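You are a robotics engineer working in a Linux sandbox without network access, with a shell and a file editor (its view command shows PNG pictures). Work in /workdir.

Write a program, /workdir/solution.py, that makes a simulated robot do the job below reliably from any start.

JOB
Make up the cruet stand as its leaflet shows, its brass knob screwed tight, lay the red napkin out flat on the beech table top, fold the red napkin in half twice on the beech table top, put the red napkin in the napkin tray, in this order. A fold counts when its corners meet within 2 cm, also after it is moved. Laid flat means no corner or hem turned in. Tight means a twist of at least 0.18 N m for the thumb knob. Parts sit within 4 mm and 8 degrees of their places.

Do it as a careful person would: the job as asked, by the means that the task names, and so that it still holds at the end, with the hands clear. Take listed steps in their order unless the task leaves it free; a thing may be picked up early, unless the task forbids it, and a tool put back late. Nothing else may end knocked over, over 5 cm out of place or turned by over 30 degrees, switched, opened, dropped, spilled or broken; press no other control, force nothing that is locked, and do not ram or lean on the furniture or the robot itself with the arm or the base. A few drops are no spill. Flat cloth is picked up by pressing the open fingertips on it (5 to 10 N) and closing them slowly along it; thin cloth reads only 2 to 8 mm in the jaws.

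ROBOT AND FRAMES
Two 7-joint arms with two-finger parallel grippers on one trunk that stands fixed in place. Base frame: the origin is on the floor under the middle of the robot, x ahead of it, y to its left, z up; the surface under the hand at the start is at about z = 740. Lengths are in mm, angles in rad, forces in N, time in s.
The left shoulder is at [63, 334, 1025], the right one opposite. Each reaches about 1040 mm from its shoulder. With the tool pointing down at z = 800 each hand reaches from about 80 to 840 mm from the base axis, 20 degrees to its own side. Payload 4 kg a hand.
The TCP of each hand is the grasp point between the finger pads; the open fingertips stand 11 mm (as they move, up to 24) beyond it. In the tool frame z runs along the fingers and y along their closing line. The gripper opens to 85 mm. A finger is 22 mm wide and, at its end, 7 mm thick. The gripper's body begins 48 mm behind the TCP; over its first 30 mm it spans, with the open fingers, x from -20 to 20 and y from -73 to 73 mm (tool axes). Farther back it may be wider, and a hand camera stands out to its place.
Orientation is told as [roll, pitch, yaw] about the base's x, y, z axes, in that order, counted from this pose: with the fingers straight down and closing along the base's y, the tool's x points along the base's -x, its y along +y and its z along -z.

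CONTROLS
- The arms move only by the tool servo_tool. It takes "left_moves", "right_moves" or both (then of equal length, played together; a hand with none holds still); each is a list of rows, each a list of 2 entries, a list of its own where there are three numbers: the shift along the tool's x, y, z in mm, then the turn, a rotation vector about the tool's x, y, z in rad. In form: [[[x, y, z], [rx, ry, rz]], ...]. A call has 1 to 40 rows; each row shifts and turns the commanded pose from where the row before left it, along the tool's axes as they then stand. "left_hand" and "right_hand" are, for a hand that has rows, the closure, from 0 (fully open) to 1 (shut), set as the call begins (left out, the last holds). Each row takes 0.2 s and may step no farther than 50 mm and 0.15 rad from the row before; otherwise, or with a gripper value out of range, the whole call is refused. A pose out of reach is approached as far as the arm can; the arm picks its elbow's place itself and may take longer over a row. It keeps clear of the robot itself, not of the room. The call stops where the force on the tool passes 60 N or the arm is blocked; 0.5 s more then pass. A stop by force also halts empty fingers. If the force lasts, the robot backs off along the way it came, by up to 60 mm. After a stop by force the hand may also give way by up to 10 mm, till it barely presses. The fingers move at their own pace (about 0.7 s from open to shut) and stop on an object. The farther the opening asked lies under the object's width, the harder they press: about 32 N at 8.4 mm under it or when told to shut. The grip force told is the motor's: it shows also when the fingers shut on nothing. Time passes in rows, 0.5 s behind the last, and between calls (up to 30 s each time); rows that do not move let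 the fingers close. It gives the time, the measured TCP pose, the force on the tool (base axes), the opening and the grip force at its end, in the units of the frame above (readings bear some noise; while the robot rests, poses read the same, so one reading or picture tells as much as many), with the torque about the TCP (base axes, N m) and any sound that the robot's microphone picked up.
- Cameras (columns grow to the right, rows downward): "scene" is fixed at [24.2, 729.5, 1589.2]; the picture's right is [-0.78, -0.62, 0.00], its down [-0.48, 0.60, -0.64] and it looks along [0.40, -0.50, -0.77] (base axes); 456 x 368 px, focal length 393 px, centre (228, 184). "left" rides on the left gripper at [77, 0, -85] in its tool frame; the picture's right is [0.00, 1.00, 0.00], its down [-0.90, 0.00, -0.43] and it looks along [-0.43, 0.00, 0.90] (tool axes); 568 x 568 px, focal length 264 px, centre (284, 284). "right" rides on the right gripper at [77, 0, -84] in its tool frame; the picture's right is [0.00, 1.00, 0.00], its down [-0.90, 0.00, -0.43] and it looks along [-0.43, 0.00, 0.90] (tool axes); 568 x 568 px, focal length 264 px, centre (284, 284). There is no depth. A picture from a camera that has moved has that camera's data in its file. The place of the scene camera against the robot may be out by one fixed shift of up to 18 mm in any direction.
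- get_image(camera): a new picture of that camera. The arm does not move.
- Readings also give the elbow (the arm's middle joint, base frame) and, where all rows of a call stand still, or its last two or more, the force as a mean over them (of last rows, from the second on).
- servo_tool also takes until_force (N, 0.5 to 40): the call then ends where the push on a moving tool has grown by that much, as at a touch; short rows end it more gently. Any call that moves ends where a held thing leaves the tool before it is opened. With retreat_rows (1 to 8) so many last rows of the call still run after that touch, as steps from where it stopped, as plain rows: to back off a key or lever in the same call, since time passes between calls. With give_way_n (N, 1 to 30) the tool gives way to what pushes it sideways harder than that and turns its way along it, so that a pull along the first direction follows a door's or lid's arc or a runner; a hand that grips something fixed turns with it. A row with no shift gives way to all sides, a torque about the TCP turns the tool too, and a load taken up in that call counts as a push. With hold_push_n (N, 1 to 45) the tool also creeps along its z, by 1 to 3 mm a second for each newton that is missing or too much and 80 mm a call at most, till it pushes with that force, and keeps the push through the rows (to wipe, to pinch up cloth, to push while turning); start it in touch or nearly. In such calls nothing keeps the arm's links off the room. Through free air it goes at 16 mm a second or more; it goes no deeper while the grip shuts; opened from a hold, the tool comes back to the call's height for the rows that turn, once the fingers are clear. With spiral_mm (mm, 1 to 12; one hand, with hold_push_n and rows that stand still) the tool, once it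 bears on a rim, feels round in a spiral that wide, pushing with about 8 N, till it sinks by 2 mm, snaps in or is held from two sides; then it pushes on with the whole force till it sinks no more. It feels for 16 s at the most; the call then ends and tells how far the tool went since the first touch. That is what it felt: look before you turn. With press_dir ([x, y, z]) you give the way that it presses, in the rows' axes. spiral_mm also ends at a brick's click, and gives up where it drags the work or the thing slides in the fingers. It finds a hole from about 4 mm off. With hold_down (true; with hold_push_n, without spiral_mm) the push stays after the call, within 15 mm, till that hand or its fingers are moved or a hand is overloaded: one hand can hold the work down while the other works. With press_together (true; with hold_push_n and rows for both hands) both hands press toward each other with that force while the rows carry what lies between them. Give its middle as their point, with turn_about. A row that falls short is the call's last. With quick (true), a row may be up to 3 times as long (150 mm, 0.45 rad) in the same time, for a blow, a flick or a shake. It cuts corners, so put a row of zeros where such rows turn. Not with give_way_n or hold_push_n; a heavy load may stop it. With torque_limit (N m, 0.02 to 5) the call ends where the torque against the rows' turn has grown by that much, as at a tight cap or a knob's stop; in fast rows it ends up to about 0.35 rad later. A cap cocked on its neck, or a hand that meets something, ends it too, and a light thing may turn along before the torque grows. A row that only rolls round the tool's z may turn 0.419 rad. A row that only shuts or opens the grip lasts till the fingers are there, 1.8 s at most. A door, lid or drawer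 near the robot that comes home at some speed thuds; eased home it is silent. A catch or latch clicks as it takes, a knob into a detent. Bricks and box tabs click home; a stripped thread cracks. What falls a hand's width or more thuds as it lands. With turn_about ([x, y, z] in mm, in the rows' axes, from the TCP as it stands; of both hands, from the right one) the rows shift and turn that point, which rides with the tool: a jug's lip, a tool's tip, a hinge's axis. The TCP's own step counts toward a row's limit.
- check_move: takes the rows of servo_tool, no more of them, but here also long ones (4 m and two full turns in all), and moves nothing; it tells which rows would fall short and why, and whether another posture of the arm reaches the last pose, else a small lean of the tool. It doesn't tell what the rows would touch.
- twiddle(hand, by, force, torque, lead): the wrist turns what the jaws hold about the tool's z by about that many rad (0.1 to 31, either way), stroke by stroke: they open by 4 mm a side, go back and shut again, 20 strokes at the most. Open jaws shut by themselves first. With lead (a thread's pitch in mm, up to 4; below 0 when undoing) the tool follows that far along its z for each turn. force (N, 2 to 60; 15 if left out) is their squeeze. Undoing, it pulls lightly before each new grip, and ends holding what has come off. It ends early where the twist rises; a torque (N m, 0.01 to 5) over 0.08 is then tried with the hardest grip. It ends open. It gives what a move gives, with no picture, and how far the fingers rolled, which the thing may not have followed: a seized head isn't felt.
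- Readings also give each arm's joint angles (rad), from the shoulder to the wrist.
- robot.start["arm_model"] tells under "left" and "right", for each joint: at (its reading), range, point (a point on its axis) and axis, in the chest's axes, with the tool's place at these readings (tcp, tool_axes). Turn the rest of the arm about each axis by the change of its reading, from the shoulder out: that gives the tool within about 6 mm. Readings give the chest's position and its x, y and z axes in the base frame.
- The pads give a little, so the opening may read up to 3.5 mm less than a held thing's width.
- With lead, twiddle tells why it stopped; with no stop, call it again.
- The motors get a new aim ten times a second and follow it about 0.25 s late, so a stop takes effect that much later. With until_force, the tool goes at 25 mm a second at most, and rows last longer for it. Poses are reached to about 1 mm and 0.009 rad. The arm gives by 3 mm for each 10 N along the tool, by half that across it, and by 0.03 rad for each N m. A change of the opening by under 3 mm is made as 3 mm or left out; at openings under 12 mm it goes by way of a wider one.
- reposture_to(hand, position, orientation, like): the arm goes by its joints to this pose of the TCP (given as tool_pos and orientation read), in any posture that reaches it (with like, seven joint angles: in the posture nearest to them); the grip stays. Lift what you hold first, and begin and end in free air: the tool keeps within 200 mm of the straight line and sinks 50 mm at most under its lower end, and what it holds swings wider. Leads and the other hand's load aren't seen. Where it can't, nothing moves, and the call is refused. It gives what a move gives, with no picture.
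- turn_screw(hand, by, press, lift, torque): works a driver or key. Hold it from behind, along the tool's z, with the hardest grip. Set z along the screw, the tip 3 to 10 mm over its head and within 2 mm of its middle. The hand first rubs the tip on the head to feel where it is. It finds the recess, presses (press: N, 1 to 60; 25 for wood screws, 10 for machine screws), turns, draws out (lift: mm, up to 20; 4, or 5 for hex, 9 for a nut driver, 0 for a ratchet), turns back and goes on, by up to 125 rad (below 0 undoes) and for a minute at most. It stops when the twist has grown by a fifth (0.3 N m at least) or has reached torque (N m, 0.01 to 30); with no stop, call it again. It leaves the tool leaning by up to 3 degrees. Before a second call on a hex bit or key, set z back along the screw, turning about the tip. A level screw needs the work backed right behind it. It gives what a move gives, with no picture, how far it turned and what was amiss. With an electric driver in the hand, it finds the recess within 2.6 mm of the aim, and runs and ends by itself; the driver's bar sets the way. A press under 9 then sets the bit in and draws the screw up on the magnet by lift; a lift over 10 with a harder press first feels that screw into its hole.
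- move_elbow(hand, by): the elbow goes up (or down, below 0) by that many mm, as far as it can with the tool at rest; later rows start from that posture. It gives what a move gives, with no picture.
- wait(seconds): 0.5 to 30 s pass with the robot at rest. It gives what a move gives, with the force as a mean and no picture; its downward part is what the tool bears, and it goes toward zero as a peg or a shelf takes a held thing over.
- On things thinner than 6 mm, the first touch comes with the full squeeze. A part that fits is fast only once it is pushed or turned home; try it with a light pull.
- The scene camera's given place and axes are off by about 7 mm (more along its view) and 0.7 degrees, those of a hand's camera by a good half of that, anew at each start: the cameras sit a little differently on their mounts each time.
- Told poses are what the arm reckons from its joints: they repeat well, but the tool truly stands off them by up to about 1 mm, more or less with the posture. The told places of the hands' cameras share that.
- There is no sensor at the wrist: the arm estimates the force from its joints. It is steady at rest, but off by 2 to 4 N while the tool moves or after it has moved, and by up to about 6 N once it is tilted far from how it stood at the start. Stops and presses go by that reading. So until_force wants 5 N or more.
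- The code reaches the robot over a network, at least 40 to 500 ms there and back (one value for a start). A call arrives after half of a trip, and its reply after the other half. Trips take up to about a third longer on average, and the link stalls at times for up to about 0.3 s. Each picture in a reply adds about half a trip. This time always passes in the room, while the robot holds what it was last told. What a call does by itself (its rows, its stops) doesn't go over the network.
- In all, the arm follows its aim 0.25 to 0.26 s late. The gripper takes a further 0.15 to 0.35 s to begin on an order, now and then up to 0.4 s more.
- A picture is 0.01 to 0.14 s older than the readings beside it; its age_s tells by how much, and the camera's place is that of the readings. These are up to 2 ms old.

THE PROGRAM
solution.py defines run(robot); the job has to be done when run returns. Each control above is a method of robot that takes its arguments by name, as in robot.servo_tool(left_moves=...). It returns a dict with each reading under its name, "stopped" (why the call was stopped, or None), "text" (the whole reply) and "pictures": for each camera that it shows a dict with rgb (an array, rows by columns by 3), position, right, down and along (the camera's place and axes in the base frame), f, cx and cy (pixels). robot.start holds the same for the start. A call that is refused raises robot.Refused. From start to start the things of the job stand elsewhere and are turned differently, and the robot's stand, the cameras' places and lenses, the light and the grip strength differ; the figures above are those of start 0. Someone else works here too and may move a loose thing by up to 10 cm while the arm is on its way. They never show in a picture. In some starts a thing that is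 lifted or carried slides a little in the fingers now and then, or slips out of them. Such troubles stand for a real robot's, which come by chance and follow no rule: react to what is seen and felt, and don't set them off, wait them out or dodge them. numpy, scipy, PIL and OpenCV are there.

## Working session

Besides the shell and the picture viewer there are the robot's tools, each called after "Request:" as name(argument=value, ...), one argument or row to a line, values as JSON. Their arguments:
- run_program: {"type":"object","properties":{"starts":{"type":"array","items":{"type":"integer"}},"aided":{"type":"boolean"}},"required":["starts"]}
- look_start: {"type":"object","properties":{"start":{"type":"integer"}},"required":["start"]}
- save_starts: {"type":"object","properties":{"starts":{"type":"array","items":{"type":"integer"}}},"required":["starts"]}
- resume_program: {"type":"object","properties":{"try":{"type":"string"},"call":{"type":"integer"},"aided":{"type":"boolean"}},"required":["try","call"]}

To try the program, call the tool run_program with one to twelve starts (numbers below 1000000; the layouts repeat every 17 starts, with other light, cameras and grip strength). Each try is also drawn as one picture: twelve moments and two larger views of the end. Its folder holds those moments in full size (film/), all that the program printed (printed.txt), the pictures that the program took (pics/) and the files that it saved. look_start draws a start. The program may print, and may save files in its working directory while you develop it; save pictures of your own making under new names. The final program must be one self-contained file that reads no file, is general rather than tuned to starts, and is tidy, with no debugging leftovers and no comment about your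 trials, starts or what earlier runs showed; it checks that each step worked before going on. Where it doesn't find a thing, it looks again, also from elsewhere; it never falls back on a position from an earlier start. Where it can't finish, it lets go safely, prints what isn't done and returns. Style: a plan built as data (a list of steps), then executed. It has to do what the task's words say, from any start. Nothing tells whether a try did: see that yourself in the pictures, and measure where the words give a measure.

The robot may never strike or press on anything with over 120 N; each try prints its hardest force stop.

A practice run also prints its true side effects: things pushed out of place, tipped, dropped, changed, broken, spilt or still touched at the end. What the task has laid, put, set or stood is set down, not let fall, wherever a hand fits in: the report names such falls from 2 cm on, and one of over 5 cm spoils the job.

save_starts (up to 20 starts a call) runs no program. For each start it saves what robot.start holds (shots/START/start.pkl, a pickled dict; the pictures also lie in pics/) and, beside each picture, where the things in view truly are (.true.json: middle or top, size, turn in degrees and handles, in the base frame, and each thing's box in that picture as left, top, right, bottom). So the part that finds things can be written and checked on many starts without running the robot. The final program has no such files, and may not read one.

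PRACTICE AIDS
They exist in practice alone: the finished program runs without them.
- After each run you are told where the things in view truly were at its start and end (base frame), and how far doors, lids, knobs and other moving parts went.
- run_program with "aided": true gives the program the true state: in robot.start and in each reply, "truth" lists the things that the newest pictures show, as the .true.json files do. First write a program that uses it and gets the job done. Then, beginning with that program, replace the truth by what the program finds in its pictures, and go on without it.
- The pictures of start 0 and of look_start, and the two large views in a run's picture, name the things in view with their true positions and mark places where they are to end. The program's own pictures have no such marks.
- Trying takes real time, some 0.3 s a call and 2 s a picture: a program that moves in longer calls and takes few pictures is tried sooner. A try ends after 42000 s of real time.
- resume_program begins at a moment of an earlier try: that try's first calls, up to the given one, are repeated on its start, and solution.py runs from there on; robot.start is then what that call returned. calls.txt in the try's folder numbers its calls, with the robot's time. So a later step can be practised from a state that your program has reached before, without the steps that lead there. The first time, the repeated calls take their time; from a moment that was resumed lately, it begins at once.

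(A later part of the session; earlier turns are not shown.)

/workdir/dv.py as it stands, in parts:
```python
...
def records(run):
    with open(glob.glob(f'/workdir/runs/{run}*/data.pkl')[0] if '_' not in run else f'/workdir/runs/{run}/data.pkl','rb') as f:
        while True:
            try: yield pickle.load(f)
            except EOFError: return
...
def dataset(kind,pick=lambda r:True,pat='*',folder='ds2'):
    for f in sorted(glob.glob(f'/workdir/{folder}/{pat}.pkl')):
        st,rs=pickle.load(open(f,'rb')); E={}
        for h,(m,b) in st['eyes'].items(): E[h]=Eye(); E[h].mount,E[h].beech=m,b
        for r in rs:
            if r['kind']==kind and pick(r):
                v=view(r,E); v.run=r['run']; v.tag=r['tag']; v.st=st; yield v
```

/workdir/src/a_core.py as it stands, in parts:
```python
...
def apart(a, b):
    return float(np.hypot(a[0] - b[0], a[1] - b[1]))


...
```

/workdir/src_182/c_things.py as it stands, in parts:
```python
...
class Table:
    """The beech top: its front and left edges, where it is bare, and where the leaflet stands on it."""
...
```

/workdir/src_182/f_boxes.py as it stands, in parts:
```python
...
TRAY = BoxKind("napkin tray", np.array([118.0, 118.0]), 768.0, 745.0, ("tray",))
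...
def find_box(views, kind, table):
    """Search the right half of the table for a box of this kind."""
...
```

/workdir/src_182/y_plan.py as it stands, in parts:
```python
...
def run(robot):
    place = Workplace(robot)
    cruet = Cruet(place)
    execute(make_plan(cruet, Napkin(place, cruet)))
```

```bash
cd /workdir && cat sq.py; for r in 176 179 180 182; do echo == $r; python3 sq.py $r | cut -c1-330; done; cat f6.py
```

```text
import re,glob,sys
for f in sorted(glob.glob(f'/workdir/runs/{sys.argv[1]}_*/log.txt')):
    o=[]
    for l in open(f):
        if m:=re.match(r'>> look call (\d+).*open (\S+)',l): o.append(f'{float(m[2])*100:.0f}')
        elif m:=re.match(r'>>   flaws ([1-9])',l): o[-1]+='f'*int(m[1])
        elif m:=re.match(r'>>   taut(\d+)',l): o.append('t'+m[1])
        elif l.startswith('>>   missed'): o.append('m')
        elif m:=re.match(r'>> RESULT(\d) (\d+)',l): o.append(f'[R{m[1]}={m[2]}]')
        elif m:=re.match(r'>> == (flat|fold2): True call (\d+) real (\d+)',l): o.append(f'<{m[1]} #{m[2]} {m[3]}min>')
        elif m:=re.match(r'!! (?:FAILED|LETGO) (.*)',l): o.append('{'+m[1].replace('the ','')[:52]+'}')
    print(f.split('/')[3][-3:],*o)
== 176
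t91
== 179
106 32 m 46 t236 75 t231 81 t232 84 t233 83 t357 51 m m t248 87 t232 84 t232 77 t232
107 32 41 t328 61 t211 95f t229 87 t228 81 t228 84 t228 83 m t214 80 t230 86 t229 87 t228 82 t228 81 t228
108 32 53 t265 67 m t228 81 m t213 93f m t243 96 <flat #489 26min> {fold1 509 fingers did not take corners cleanly} 95 <flat #522 27min> t230 [R1=33] 50 t205 70 m t228 99ff m t229 83 m t229 81 m t213 94f
110 32 47 t308 56 t228 91 t230 81 t216 83 m t229 84 t197 84 t200 76 t214 83 t229 78 m t228 87 t229
114 {screw knob down 107 knob is not screwed down tight} 32 46 m m t227 79 m t213 78 t232 85 t231 69 t181 87 m {flat 592 napkin is not in right hand} 32 m t305 66 t212 83 t214
118 {put salt shaker in its well 205 stopped in row 3 (le} 31 40 t321 57 t235 82 t215 86 {flat 477 napkin is not in left hand} 40 m t218 59 t266 66 t230 83 m t214 81 t231 86 t218 81 t241 82
119 {put pepper shaker in its well 193 pepper shaker has } 32 m m 50 t319 59 t219 85 t232 84 t231 81 t202 80 t230 66 t216 83 t231 79 t230
120 33 41 t274 65 t229 89 t228 84 t229 81 t229 79 t228 82 t212 78 t321 41 t349 54 t213 60 t231
122 32 m m m m {flat 308 fingers do not get hold of napkin} 33 63 t332 58 m t347 47 t196 49 t376 42 t223 43 t212 47 t214 39 t333 35 t327 35 t315 32
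129 {start knob on thread 131 thumb knob has turned in fi} 32 m 47 t310 56 m t217 94ff t231 81 t231 80 t231 80 t226 77 m t213 88 t227 88 t213 82 t327
130 32 43 t308 57 t221 88 m t262 83 t228 83 t252 62 m t230 84 t229 80 t229 84 m t227 76 t230
132 32 43 t322 {flat 313 napkin is not in left hand} 38 m {flat 357 napkin is not in right hand} 38 m {flat 408 napkin is not in right hand} 39 {flat 452 napkin is not in right hand} 35 t379 45 t343 49 t248 84 t231 84 t232 77 t310
== 180
137 33 44 t307 60 t229 99 <flat #383 19min> t229 [R1=7] <fold2 #499 26min> [R2=13] [R3=16] 27 32 31 t227 57 m t229 97 <flat #690 39min> t229 [R1=6] <fold2 #810 45min> [R2=11] {check3 857 napkin does not lie folded in tray} [R3=238] 32 28 41 t328
139 32 m m m 67 t228 99 <flat #366 18min> t229 [R1=4] <fold2 #480 25min> [R2=13] [R3=17] 26 30 m 44 t357 40 t320 41 m m t206 48 t218 93f t229 98 <flat #821 51min>
140 {start knob on thread 100 stopped in row 4 (left hand} {put sesame oil cruet in its well 224 stopped in row } {put pepper shaker in its well 346 pepper shaker is n} {make sure knob is tight 528 knob is not screwed down} {make sure knob is tight 605 thumb knob was not found} {make sure knob is tight 679 thumb knob was not fou
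142 32 57 t304 60 t230 97 <flat #395 18min> m t232 [R1=8] <fold2 #513 24min> [R2=9] {check3 570 napkin does not lie folded in tray} [R3=291] 36 27 m {flat 625 left hand cannot reach [ 605.  -96. 1103.]} {left hand cannot reach [ 605.  -96. 1103.]} 19 m m {flat 656 left hand cannot reach [ 605.  -96. 1103.]} {left hand cannot rea
143 32 40 m t293 60 t341 55 t231 95f t230 97f t231 82 t230 98 <flat #552 28min> t232 [R1=17] {fold2 640 fingers did not take both layers} [R1=17] <fold2 #695 35min> [R2=31] 26 20 m m 21 30 t216 41 t217 50 t246 78 t264
144 32 41 t231 98 <flat #347 20min> t230 [R1=13] <fold2 #473 28min> [R2=23] [R3=16] 25 27 20 13 25 t243 45 t294 60 t231
145 32 50 {flat 359 napkin is not in right hand} 38 t333 48 t239 93f t230 98f t230 82 t229 98 <flat #581 32min> t229 [R1=36] 51 m t230 98 <flat #699 39min> t245 {fold1 736 fingers took too much or too little of cor} 98f t230 99 <flat #789 44min> t229 [R1=25] 50 t290 46 t240
147 {start knob on thread 63 thumb knob is no longer wher} {put rice vinegar cruet in its well 165 rice vinegar } 32 33 t356 47 t380 54 t214 89 m t229 95 <flat #527 28min> t229 [R1=9] <fold2 #643 36min> [R2=20] {check3 696 napkin does not lie folded in tray} [R3=296] 46 51 t247 39 t364 42 t215 53 t231 55 t247
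149 32 39 t342 64 t228 98 <flat #389 25min> t229 [R1=8] {fold2 512 left hand cannot reach [394. -83. 856.]} {check1 529 corners of napkin do not meet} [R1=15] 27 51 t250 67 m t237 90 t230 97f m t231 95 t230
150 32 47 t241 94 t230 98 <flat #413 22min> {fold1 432 fingers did not take corners cleanly} 98 <flat #444 23min> t231 [R1=10] <fold2 #559 30min> [R2=9] [R3=10] 26 31 t175 33 t233 49 {flat 746 napkin is not in right hand} 40 t281 46 m t214
151 31 42 m t312 62 t227 97f t230 99f t229 84 t212 100 <flat #515 30min> t230 [R1=13] <fold2 #628 38min> [R2=25] {check3 676 napkin does not lie folded in tray} [R3=303] 52 49 t217 39 t238 51 t272
152 31 39 {flat 318 napkin is not in right hand} 37 t329 35 t378 46 t231 97 <flat #462 27min> t231 [R1=6] <fold2 #575 35min> [R2=13] [R3=12] 25 28 m m 19 18 20 m m 30 t244 37
== 182
153 32 36 t290 65 t229 97 <flat #412 22min> t229 [R1=18] <fold2 #531 29min> [R2=17] [R3=17] 27 28 38 t380 42 t376 42 t205 45 t211 79 t213
155 32 46 t340 71 t228 98 <flat #393 20min> t229 [R1=11] <fold2 #511 28min> [R2=19] {stow 553 fingers did not take all layers} 26 26 27 t170 35 t289 27 t313 30 {flat 756 napkin is not in right hand} 32
156 32 m 71 m t344 57 {flat 382 napkin is not in right hand} 60 t182 76 t230 94f t231 96f m t232 79 t198 94ff m t231 97ff t231 83 t232 97 <flat #749 47min> t231 [R1=31] 51 m
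157 32 46 t294 60 t230 98 <flat #404 20min> t231 [R1=6] {fold2 508 left hand cannot reach [277.  45. 804.]} {left hand cannot reach [272.  86. 784.]} {check1 512 stopped in row 3 (left hand): arm was blo} [R1=147] 27 29 t298 53 t230 98 <flat #631 33min> t230 [R1=14] {fold2 740 left hand cannot reach [277.  39. 804.]} {left hand 
158 32 45 t306 65 t231 {flat 365 left hand cannot reach [ 683.  201. 1054.]} 72 t225 81 t248 {flat 448 left hand cannot reach [ 683.  210. 1054.]} 85 t230 {flat 482 left hand cannot reach [ 683.  201. 1054.]} 72 t197 {flat 516 left hand cannot reach [ 682.  185. 1054.]} 69 t241 83 t230 93f t231 97f t230 81 t230 96f t230 98 <flat
160 32 36 t246 63 t257 66 m t322 48 t331 46 t299 47 t301 45 t327 48 m t215 56 t333 59 t230 98 <flat #718 50min>
161 {put pepper shaker in its well 190 pepper shaker has } 32 49 m m t286 56 m t199 89 t213 96f m t245 100 <flat #543 29min> t230 [R1=10] <fold2 #661 37min> [R2=17] [R3=26] 26 29 31 t183 44 t198 89 m t215 90
162 32 44 m m m m {flat 381 fingers do not get hold of napkin} 43 t303 61 m t228 95 <flat #482 30min> t230 [R1=21] <fold2 #600 38min> [R2=18] [R3=18] 25 29 39 t232 89 t230 98 <flat #793 50min> t231
163 32 37 t305 63 t231 97f t224 {flat 476 left hand cannot reach [ 680.  139. 1087.]} 63 t181 {flat 510 left hand cannot reach [ 679.  118. 1087.]} 60 t377 44 t319 49 t335 42 t300 45 m m m m {flat 729 fingers do not get hold of napkin} 45 t276 53 t314 59
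164 {put post over rod 31 stopped in row 10 (left hand): } {put post over rod 65 handle post is not between fing} {put post over rod 98 there is no room for fingers ar}
165 {put sesame oil cruet in its well 154 sesame oil crue} 32 44 t310 60 m t254 91 t229 95 <flat #445 28min> t230 [R1=8] <fold2 #561 37min> [R2=15] [R3=28] 24 30 {flat 677 right hand cannot reach [ 610.  -90. 1104.]} {right hand cannot reach [ 610.  -90. 1104.]} 23 43 m m t180 71 m
166 32 49 t311 66 t230 97 <flat #407 20min> t231 [R1=11] {fold2 525 left hand cannot reach [383.  21. 834.]} {left hand cannot reach [380.  36. 784.]} {check1 529 stopped in row 3 (left hand): arm was blo} [R1=25] 22 m 25 32 t218 28 t289 {flat 702 napkin was not found}
import re,glob,sys,ast,numpy as np
FR=[308,358,308,258,258,308,308,358,408,358,308,258,258,358,358,308,408]
I=lambda v:' '.join(f'{x:3.0f}' for x in np.ravel(v))
for f in sorted(sum((glob.glob(f'/workdir/runs/{r}*/log.txt') for r in sys.argv[1:]),[])):
    s=int(f.split('start')[1].split('/')[0]); fr=FR[s%17]-10; on=False
    for l in open(f):
        if m:=re.match(r'#\d+ +pic \w+ (\[\[.*\]\])',l): C=np.array(ast.literal_eval(m[1]))
        elif m:=re.match(r'>>   by .*goal \[ *(\S+)',l): g=float(m[1])
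        elif m:=re.match(r'>>   way \[ *(\S+) +(\S+)',l): way=float(m[1]); h='L' if float(m[2])>0 else 'R'; on=True; F=[]; C0=C
        elif on and (m:=re.search(r'servo .*F(\[.*?\])',l)): F.append(ast.literal_eval(m[1]))
        elif on and (m:=re.match(r'>> +c0 .*tips (.*)',l)):
            t,w=ast.literal_eval(m[1])[h=='R']; F=np.array(F)[1:]; idx=[i for i in np.argsort(C[:,2]) if abs(C[i,1]-t[1])<80]; sg=1 if h=='L' else -1
            print(s,h,'way%5.2f'%way,'goal',I(g-fr),'tip',I(t[0]-fr),'w',w,'Fx',I([F[:,0].min(),F[:,0].max()]),'Fz',I(F[:,2].max()),'|',' | '.join(f'{i}:'+I([C0[i,0]-fr,C0[i,2]-741])+' >'+I([C[i,0]-fr,sg*(C[i,1]-t[1])]) for i in idx)); on=False
```

```bash
cd /workdir; cat f4.py
```

```text
import re,glob,sys
pat=sys.argv[2] if len(sys.argv)>2 else 'strip|jut|c0|clasped|over0.87|landed|packet|stowed'
for f in sorted(glob.glob(f'/workdir/runs/{sys.argv[1]}*/log.txt')):
    print('==',f.split('/')[3][-3:]); last=None; out=[]
    for l in open(f):
        if m:=re.match(r'>> +('+pat+r') +(?:call |#)(\d+)(?: t .*area \S+)? (.*)',l):
            t=re.sub(r'\(\[[^\]]*\], 8\d\.\d\)','',m[3]); t=re.sub(r'[\[\],()]+',lambda k:'|' if ']' in k[0] else '',t).replace('order ','').replace('SPREAD','S')
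            if m[1]==last=='jut': out.pop()
            out.append(f'{m[1][:5]} {m[2]} {t}'); last=m[1]
    print('\n'.join(out))
```

```bash
cd /workdir && python3 f6.py 180 181 182 | grep ' R ' | cut -c1-220; python3 f4.py 182 'packet|c0|lifted|stowed' | cut -c1-170 | grep -v '^c0.*|.*|.*|.*|.*|.*| [12]\.'
```

```text
137 R way 0.05 goal -26 tip -20 w 1.9 Fx  -1   0 Fz   2 | 2:-21  -4 >-21   1 | 1:-18  -2 >-18   3 | 0:-26  -6 >-22  16 | 3:-24  -2 >-10  25
137 R way 0.05 goal -26 tip -21 w 2.4 Fx  -2  -1 Fz   4 | 1:-13  -8 > -9  21 | 2:-18  -6 >-18  13 | 0:-21   0 >-24  16 | 3:-17  -1 >-20  20
139 R way 0.10 goal -26 tip -20 w 2.9 Fx   0   2 Fz   1 | 1:-23  -2 >-23   9 | 2:-23  -9 >-24  10 | 3:-14   3 >-17   8 | 0:-21  -1 >-20  19
142 R way 0.05 goal -28 tip -20 w 1.6 Fx   0   2 Fz   4 | 3: -8  -1 > -7   4 | 2:-16  -1 >-16   3 | 0:-17   1 >-19   8 | 1:-15  -3 >-13  18
144 R way-0.05 goal -28 tip -20 w 2.3 Fx   0   1 Fz  -1 | 1:-23  -1 >-22   9 | 3:-22  13 >-22  11 | 2:-15  -4 >-12  19 | 0:-16  20 >-16  22
147 R way 0.05 goal -26 tip -19 w 1.5 Fx  -2   0 Fz   2 | 1:-19  -2 >-19 -11 | 2:-14  -2 >-14  -6 | 0:-17  -5 > -9  18 | 3:-13   9 > -4  26
150 R way 0.00 goal -26 tip -18 w 2.7 Fx   0   1 Fz   4 | 1:-27  -7 >-29  10 | 2:-26  -7 >-26  12 | 3:-23  -7 >-23  13 | 0:-25  -4 >-28  17
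151 R way 0.05 goal -28 tip -21 w 1.3 Fx   1   4 Fz   2 | 1:  1   0 >  1  14 | 2:-10  -2 > -8  17 | 3:-19 -15 >-20   9 | 0: -9   0 > -6  15
152 R way-0.20 goal -26 tip -18 w 3.2 Fx   1   2 Fz   2 | 3:-19 -11 >-18  16 | 2:-27  -4 >-26  15 | 1:-23   2 >-22  16 | 0:-28   4 >-27  14
91 R way 0.00 goal -39 tip -21 w 3.7 Fx  -1   0 Fz   3 | 3:-23 -26 >-19  15 | 2:-24 -26 >-30  26 | 0:-27 -19 >-33  27 | 1:-22 -23 >-27  30
153 R way 0.05 goal -34 tip -20 w 3.1 Fx  -2   0 Fz   4 | 1:-29 -14 >-33  13 | 0:-30  -6 >-31  15 | 2:-24 -17 >-26  16 | 3:-16   1 >-16  18
155 R way 0.10 goal -36 tip -24 w 2.3 Fx  -4  -2 Fz   1 | 2:-18 -23 >-25  25 | 1:-25 -32 >-20   1 | 0:-20 -16 >-16  26 | 3:-17  -3 >-14  24
161 R way 0.00 goal -33 tip -19 w 3.3 Fx   0   2 Fz  -3 | 0:-27 -10 >-41  14 | 2:-26 -10 >-28  19 | 3:-16 -10 >-15  22 | 1:-18  -8 >-26  23
162 R way 0.00 goal -34 tip -19 w 3.2 Fx  -1   0 Fz   2 | 0:-32   4 >-31  14 | 2:-23 -15 >-25  19 | 1:-26 -14 >-29  19 | 3:-15   5 >-13  22
165 R way 0.10 goal -35 tip -23 w 3.3 Fx   0   2 Fz   2 | 0:-37  -6 >-39  13 | 2:-19  -7 >-10  16 | 1:-22  -7 >-22  22 | 3:-22  -2 >-24  20
== 153
c0 499 03 267 238 754| 15 7 3| 21 339 -64 741| -5 7 2| tips 279 229 747| 1.9 |
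packe 537 2130 345 -71 741| -5 4 3| 11 7 10| -4 8 12| S 17 16
c0 567 1023 265 97 758| 2 -2 2| 7 -3 2| 17 -5 6| S 18 17 tips  278 110 747| 3.1|
lifte 570 1023 265 101 792| 2 -1 2| 6 -3 2| 16 -5 5| S 17 16 tips  277 114 781| 2.9|
stowe 581 2130 384 -305 746| -8 6 4| 9 7 9| -5 7 12| S 17 17
== 155
c0 479 03 269 247 760| 10 3 1| 21 333 -61 741| 3 4 2| tips 279 229 746| 2.0 |
packe 516 2013 328 -58 741| 10 -7 1| 1 1 1| 15 0 13| S 19 15
c0 547 2103 273 80 726| 5 24 20| 9 -1 41| 11 1 41| S 42 25 tips  274 105 746| 2.3|
lifte 550 21 281 76 715| -4 33 67| 03 282 85 803| 2 1 0| tips  274 111 782| 2.3|
== 156

== 157
c0 488 10 223 290 755| -3 2 1| 32 283 -16 741| -8 4 1| tips 230 276 746| 2.0 |
c0 719 32 220 282 752| 8 8 5| 10 283 -22 741| -5 -3 1| tips 227 273 747| 2.0 |
== 158

== 160

== 161
c0 627 01 372 177 760| 1 -2 0| 32 443 -133 741| -8 4 4| tips 379 159 747| 2.0 |
packe 666 3210 444 -135 741| -10 2 4| -1 -1 12| -8 4 15| S 17 10
c0 699 0231 357 -79 758| 13 -5 2| 26 -8 4| 15 -9 7| S 27 27 tips  379 -65 746| 3.3|
lifte 702 0231 357 -74 793| 12 -4 3| 26 -7 5| 14 -8 7| S 27 26 tips  379 -60 781| 2.6|
stowe 713 3021 490 -405 746| -22 15 3| -11 5 4| -10 0 6| S 26 26
== 162
c0 569 03 317 202 751| 16 14 8| 12 378 -92 741| 2 -3 0| tips 329 196 746| 2.0 |
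packe 606 2130 381 -96 741| -2 2 2| 13 4 8| -4 11 12| S 18 18
c0 637 0213 317 -80 759| 6 -5 2| 2 -5 3| 18 -8 6| S 20 19 tips  329 -66 746| 3.2|
lifte 640 0213 317 -74 794| 7 -5 2| 3 -5 3| 18 -8 7| S 20 19 tips  329 -60 781| 2.9|
stowe 651 2103 436 -456 746| -4 0 2| -5 9 6| 11 10 6| S 18 18
== 163

== 164

== 165
c0 530 03 208 280 749| 12 15 9| 21 278 -11 741| -4 -3 1| tips 230 278 746| 2.0 |
packe 570 2130 276 -11 741| -2 -6 1| -1 -3 3| -15 1 5| S 15 15
c0 604 0213 209 143 755| 29 -3 3| 17 -9 7| 15 -7 7| S 29 29 tips  225 156 746| 3.3|
lifte 607 0213 209 148 790| 29 -2 4| 17 -8 8| 15 -6 8| S 29 29 tips  225 162 782| 2.9|
stowe 618 0123 332 -398 746| 20 -13 1| 28 -7 1| 14 -1 5| S 28 28
== 166
c0 507 10 322 223 753| 0 8 5| 32 404 -75 741| -7 -2 0| tips 329 215 747| 2.1 |
```

```bash
cd /workdir && for r in 180 181 182; do python3 f4.py $r 'strip|c0|packet' | grep -v '^c0 [0-9]* [0-3][0-3][0-3][0-3] ' | sed 's/tips.*//' | grep -v '^$' | tr '\n' ' ' | sed 's/== /\n/g; s/strip/\n   strip/g' ; done | grep strip | cut -c1-230
```

```text
   strip 432 30 410 221 741| -1 -6 4| 21 381 -97 741| 3 0 1| c0 468 03 322 198 755| 3 6 3| 21 382 -106 741| 3 1 1|  packe 504 0123 389 -117 741| -4 11 0| -7 11 0| -3 0 0| S 13 13 
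   strip 739 03 383 222 742| 5 -3 1| 12 389 -93 741| 1 1 2| c0 776 30 332 207 756| -4 2 1| 12 393 -99 741| 0 1 2|  packe 815 1230 393 -97 741| -4 3 2| 4 -5 3| -3 -1 7| S 11 11 
   strip 414 30 302 249 741| -2 1 2| 21 288 -68 741| 1 4 1| c0 450 03 221 283 760| 7 0 0| 21 278 -29 741| 1 4 1|  packe 489 0213 286 -34 741| -9 10 0| -7 11 1| 1 12 5| S 13 13 
   strip 448 01 337 246 741| -4 -7 2| 32 335 -73 742| 1 -1 1| c0 483 10 275 235 756| 1 5 3| 32 339 -66 742| 1 0 1|  packe 519 3210 341 -67 741| -6 -7 1| -3 -2 2| -2 -4 3| S 9 9 
   strip 602 01 413 185 741| -15 -4 6| 23 376 -131 741| 16 2 2| c0 638 10 327 203 756| 10 4 5| 23 386 -106 741| 15 7 2|  
   strip 652 01 331 212 742| -8 -4 2| 23 384 -104 741| 15 7 2| c0 664 10 328 207 758| 7 3 1| 23 384 -104 741| 15 7 2|  packe 701 2130 384 -103 741| 3 4 1| 15 6 2| 24 -18 9| S 31 30 
   strip 396 30 456 203 741| -4 -1 1| 21 430 -116 741| -6 11 3| c0 440 30 377 175 754| -5 0 2| 21 436 -133 741| -8 9 3|  packe 478 2130 437 -131 741| -10 11 2| -8 11 13| 1 0 19| S 23 15 
   strip 631 03 380 199 741| 7 -35 3| 12 423 -119 741| -4 4 4| 
   strip 839 03 379 211 741| 18 -8 15| 12 403 -108 741| -4 9 2| 
   strip 577 30 309 256 741| -7 -1 1| 12 275 -55 744| 6 -6 1| c0 613 30 232 298 758| -9 0 1| 12 276 -6 744| 6 -5 2|  packe 652 1203 285 -16 741| 7 -4 0| 7 -18 6| 7 -7 17| S 20 19 
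   strip 446 03 403 244 741| 6 -3 0| 21 386 -77 741| 0 8 2| c0 483 30 330 224 756| -7 0 2| 21 391 -84 741| -3 8 2|  
   strip 529 2103 384 -77 741| -3 5 1| -2 -1 4| -10 12 6| S 16 15 
   strip 493 01 382 219 741| -3 -10 1| 32 387 -98 741| -3 4 0| c0 530 10 325 199 753| 3 8 5| 32 389 -101 741| -4 4 0|  packe 565 3210 391 -99 741| -4 1 1| -5 7 2| 1 1 5| S 9 8 
   strip 563 03 340 244 743| 8 -9 6| 12 344 -73 741| -6 -1 0| c0 600 30 266 232 752| 6 11 6| 12 342 -66 741| -5 -2 0|  packe 633 1230 346 -66 741| -8 -9 0| -24 5 5| -7 -5 12| S 25 24 
   strip 510 01 425 209 741| 5 -3 1| 32 444 -109 741| 0 2 2| c0 546 10 377 173 756| -4 2 1| 32 448 -128 741| 0 1 1|  packe 580 3210 449 -130 741| -2 -1 5| 2 3 7| -4 4 12| S 13 6 
   strip 463 30 357 238 741| -16 -9 2| 21 345 -77 741| -2 4 2| c0 499 03 267 238 754| 15 7 3| 21 339 -64 741| -5 7 2|  packe 537 2130 345 -71 741| -5 4 3| 11 7 10| -4 8 12| S 17 16 
   strip 442 30 363 251 741| -11 -3 1| 21 326 -65 741| 4 2 2| c0 479 03 269 247 760| 10 3 1| 21 333 -61 741| 3 4 2|  packe 516 2013 328 -58 741| 10 -7 1| 1 1 1| 15 0 13| S 19 15 
   strip 797 01 277 266 741| 22 -4 2| 32 303 -52 741| -4 31 0| 
   strip 452 01 272 252 741| 3 -3 1| 32 288 -65 741| -5 3 0| c0 488 10 223 290 755| -3 2 1| 32 283 -16 741| -8 4 1|  
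   strip 681 32 263 219 744| 9 11 0| 10 305 -87 741| -4 -3 1| c0 719 32 220 282 752| 8 8 5| 10 283 -22 741| -5 -3 1|  
   strip 823 476 298 749| 344 241 741| 350 -76 742| 317 45 748| 
   strip 591 01 430 204 741| 1 -2 4| 32 441 -118 741| -5 7 5| c0 627 01 372 177 760| 1 -2 0| 32 443 -133 741| -8 4 4|  packe 666 3210 444 -135 741| -10 2 4| -1 -1 12| -8 4 15| S 17 10 
   strip 532 03 386 196 741| 16 14 3| 12 383 -104 741| 2 -3 0| c0 569 03 317 202 751| 16 14 8| 12 378 -92 741| 2 -3 0|  packe 606 2130 381 -96 741| -2 2 2| 13 4 8| -4 11 12| S 18 18 
   strip 492 30 312 265 741| 2 -8 2| 21 286 -52 741| -4 -2 1| c0 530 03 208 280 749| 12 15 9| 21 278 -11 741| -4 -3 1|  packe 570 2130 276 -11 741| -2 -6 1| -1 -3 3| -15 1 5| S 15 15 
   strip 460 01 376 256 742| -1 -11 1| 32 403 -62 741| -7 0 0| c0 507 10 322 223 753| 0 8 5| 32 404 -75 741| -7 -2 0|  
```

```bash
cd /workdir && cat src/f_boxes.py; ls runs/182_start153 | head -50 | tr '\n' ' '; ls runs/182_start153/film | tr '\n' ' '; cat sub.py
```

```text
# ---------------------------------------------------------------- the napkin tray and the linen basket

class Box:
    """An open box on the table: the middle of its floor, its heading, and its half sizes along and across that."""

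    def __init__(self, kind, middle, angle):
        self.kind, self.middle, self.angle = kind, at(middle, kind.floor), angle
        self.axes = turn(UP * angle)

    def local(self, points):
        return ((points - self.middle) @ self.axes)[..., :2]

    def point(self, local, z):
        return at(self.middle + self.axes[:, :2] @ local, z)

    def outside_by(self, points):
        return (np.abs(self.local(points)) - self.kind.half).max(-1)

    def cloud(self):
        """Points along the rim."""
        corners = np.array([self.point(self.kind.half * s, self.kind.rim) for s in ((1, 1), (-1, 1), (-1, -1), (1, -1))])
        return np.vstack([np.linspace(corners[index - 1], corners[index], 50) for index in range(4)])

    def lid(self):
        """Points all over the opening."""
        return np.array([self.point(self.kind.half * share, self.kind.rim)
                         for share in itertools.product(np.linspace(-1, 1, 17), repeat=2)])

    def edges(self, view, like):
        """The silhouette in a view: the foot of each wall that faces the camera, the rim of the others."""
        points, tangents = [], []
        for index, sign in itertools.product((0, 1), (1, -1)):
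            facing = sign * like.local(view.camera()[0])[index] > self.kind.half[index]
            reach = self.kind.half[1 - index] - 25
            middle = at(self.middle + sign * self.kind.half[index] * self.axes[:, index], TABLE if facing else self.kind.rim)
            points.append(middle + np.outer(np.linspace(-reach, reach, 14), self.axes[:, 1 - index]))
            tangents.append(np.tile(self.axes[:, 1 - index], (14, 1)))
        return view.contour(np.vstack(points), np.vstack(tangents), coloured=True)


BoxKind = collections.namedtuple("BoxKind", "name half rim floor tints")
TRAY = BoxKind("napkin tray", np.array([118.0, 118.0]), 768.0, 745.0, ("tray",))
BASKET = BoxKind("linen basket", np.array([85.0, 120.0]), 776.0, 755.0, ("white", "grey", "red"))


def find_box(views, kind, table):
    """Search the right half of the table for a box of this kind."""
    xs, ys = table.front + np.arange(-40, 740, 4.0), table.left + np.arange(-1040, -380, 4.0)
    plane = mesh(xs, ys, kind.rim)
    filled = np.maximum(np.max([mean_tint(views, tint, plane) for tint in kind.tints], 0), 0)
    filled *= (plane[..., 1] > table.left - TABLE_LENGTH) & (plane[..., 0] > table.front)
    beech = np.maximum(mean_tint(views, "beech", plane) - filled, 0)
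    patch, tries = mesh(*[np.arange(-192, 193, 4.0)] * 2, 0), []
    for angle in np.radians(np.arange(-90, 90, 3) if np.ptp(kind.half) else np.arange(-45, 45, 3)):
        beyond = Box(kind, [0, 0], angle).outside_by(patch)
        face, border = beyond < 0, (beyond > 6) & (beyond < 26)
        inside = cv2.filter2D((filled - beech).astype(np.float32), -1, face / face.sum(), borderType=cv2.BORDER_CONSTANT)
        around = cv2.filter2D((beech - filled).astype(np.float32), -1, border / border.sum(), borderType=cv2.BORDER_CONSTANT)
        score = np.sqrt(np.maximum(inside, 0) * np.maximum(around, 0))
        i, j = np.unravel_index(score.argmax(), score.shape)
        tries.append((score[i, j], xs[i], ys[j], angle))
    score, *pose = max(tries)
    if score < 0.15:
        raise Failed(f"the {kind.name} was not found")
    rough = Box(kind, pose, pose[2])
    pose, fitting = fit_edges(lambda x: [Box(kind, x, x[2]).edges(view, rough) for view in views], pose,
                              np.array([20, 20, 0.3]), (7, 4, 2))
    return Box(kind, pose, pose[2])
calls.txt data.pkl film film.png log.txt pics printed.txt s01_look.png s02_look.png s03_look.png s04_look.png s05_strip.png s06_jut.png s07_jut.png s08_claspedr.png s09_landedl.png s10_packet.png s11_jut.png s12_jut.png s13_liftedr.png s14_stowed.png s15_look.png s16_look.png s17_look.png s18_look.png s19_look.png s20_look.png s21_look.png solution.py state.pkl 00_0s.png 01_109s.png 02_180s.png 03_573s.png 04_927s.png 05_1032s.png 06_1224s.png 07_1398s.png 08_1491s.png 09_1612s.png 10_1636s.png 11_1702s.png import os as _o
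def sub(path, old, new, n=1):
    path=_o.path.join('/workdir',path)
    s=open(path).read(); assert s.count(old)>=1,(path,old); open(path,'w').write(s.replace(old,new,n))

def between(path,a,b,new):
    path=_o.path.join('/workdir',path)
    s=open(path).read(); i=s.index(a); j=s.index(b,i) if b else len(s); open(path,'w').write(s[:i]+new+s[j:])

def put(path,a,b,new):
    s=open(path).read(); i=s.index(a); j=s.index(b,i) if b else len(s); open(path,'w').write(s[:i]+new+s[j:])
```

```bash
cd /workdir && cat > t1.py <<'E'
exec(open('/workdir/dv.py').read())
import sys
for d in sorted(glob.glob('/workdir/runs/18[02]_*')+glob.glob('/workdir/runs/17[79]_*')):
    last={};out=[]
    try:
      for r in records(d.split('/')[-1]):
        for t in r['truth'] or []:
            if t['name'] in('napkin tray','linen basket') and 'centre' in t:
                c=np.array(t['centre'])
                if t['name'] in last and apart(c,last[t['name']])>5: out.append((t['name'][:6],r['n'],(c-last[t['name']]).round().tolist()))
                last[t['name']]=c
    except Exception as e: out.append(str(e))
    if out: print(d[-12:],out)
for v in dataset('stowed'):
    T=Table.__new__(Table); T.__dict__.update(v.st['table']); m,a=v.st['boxes'][0]
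    try: b=find_box([v],TRAY,T); print(v.run[-3:],(b.middle-m).round(1)[:2],round(b.angle-a,2),end=' | ')
    except Failed as e: print(v.run,e)
E
timeout 500 python3 t1.py
```

```text
177_start103 [('napkin', 584, [3.0, -6.0, 0.0])]
177_start105 [('napkin', 339, [8.0, -40.0, 0.0])]
177_start106 [('linen ', 622, [5.0, -32.0, 0.0])]
177_start107 [('linen ', 302, [-5.0, 5.0, 0.0])]
179_start122 [('linen ', 327, [-14.0, -9.0, 0.0])]
179_start129 [('linen ', 428, [0.0, 6.0, 0.0])]
180_start137 [('napkin', 819, [3.0, -6.0, 0.0])]
180_start139 [('linen ', 328, [-14.0, -12.0, 0.0]), ('napkin', 487, [3.0, -5.0, 0.0])]
180_start143 [('napkin', 701, [5.0, -6.0, 0.0])]
180_start149 [('napkin', 527, [10.0, -17.0, 0.0])]
182_start156 [('linen ', 318, [-6.0, -2.0, 0.0])]
137 [-3.2  5.3] -0.02 | 137 [-0.4  0.2] -0.0 | 139 [-2.1 -1.7] -0.03 | 142 [ 0.1 11.1] -0.0 | 144 [ 0.2 -0.2] -0.0 | 147 [11.   0.1] 0.0 | 150 [2.7 1. ] -0.03 | 151 [-5.2  0. ] -0.0 | 152 [0. 0.] -0.0 | 153 [2.8 8.4] -0.04 | 161 [  0.4 -10.9] 0.0 | 162 [-0.3  0.2] -0.0 | 165 [-0.1  0.2] 0.0 | 
```

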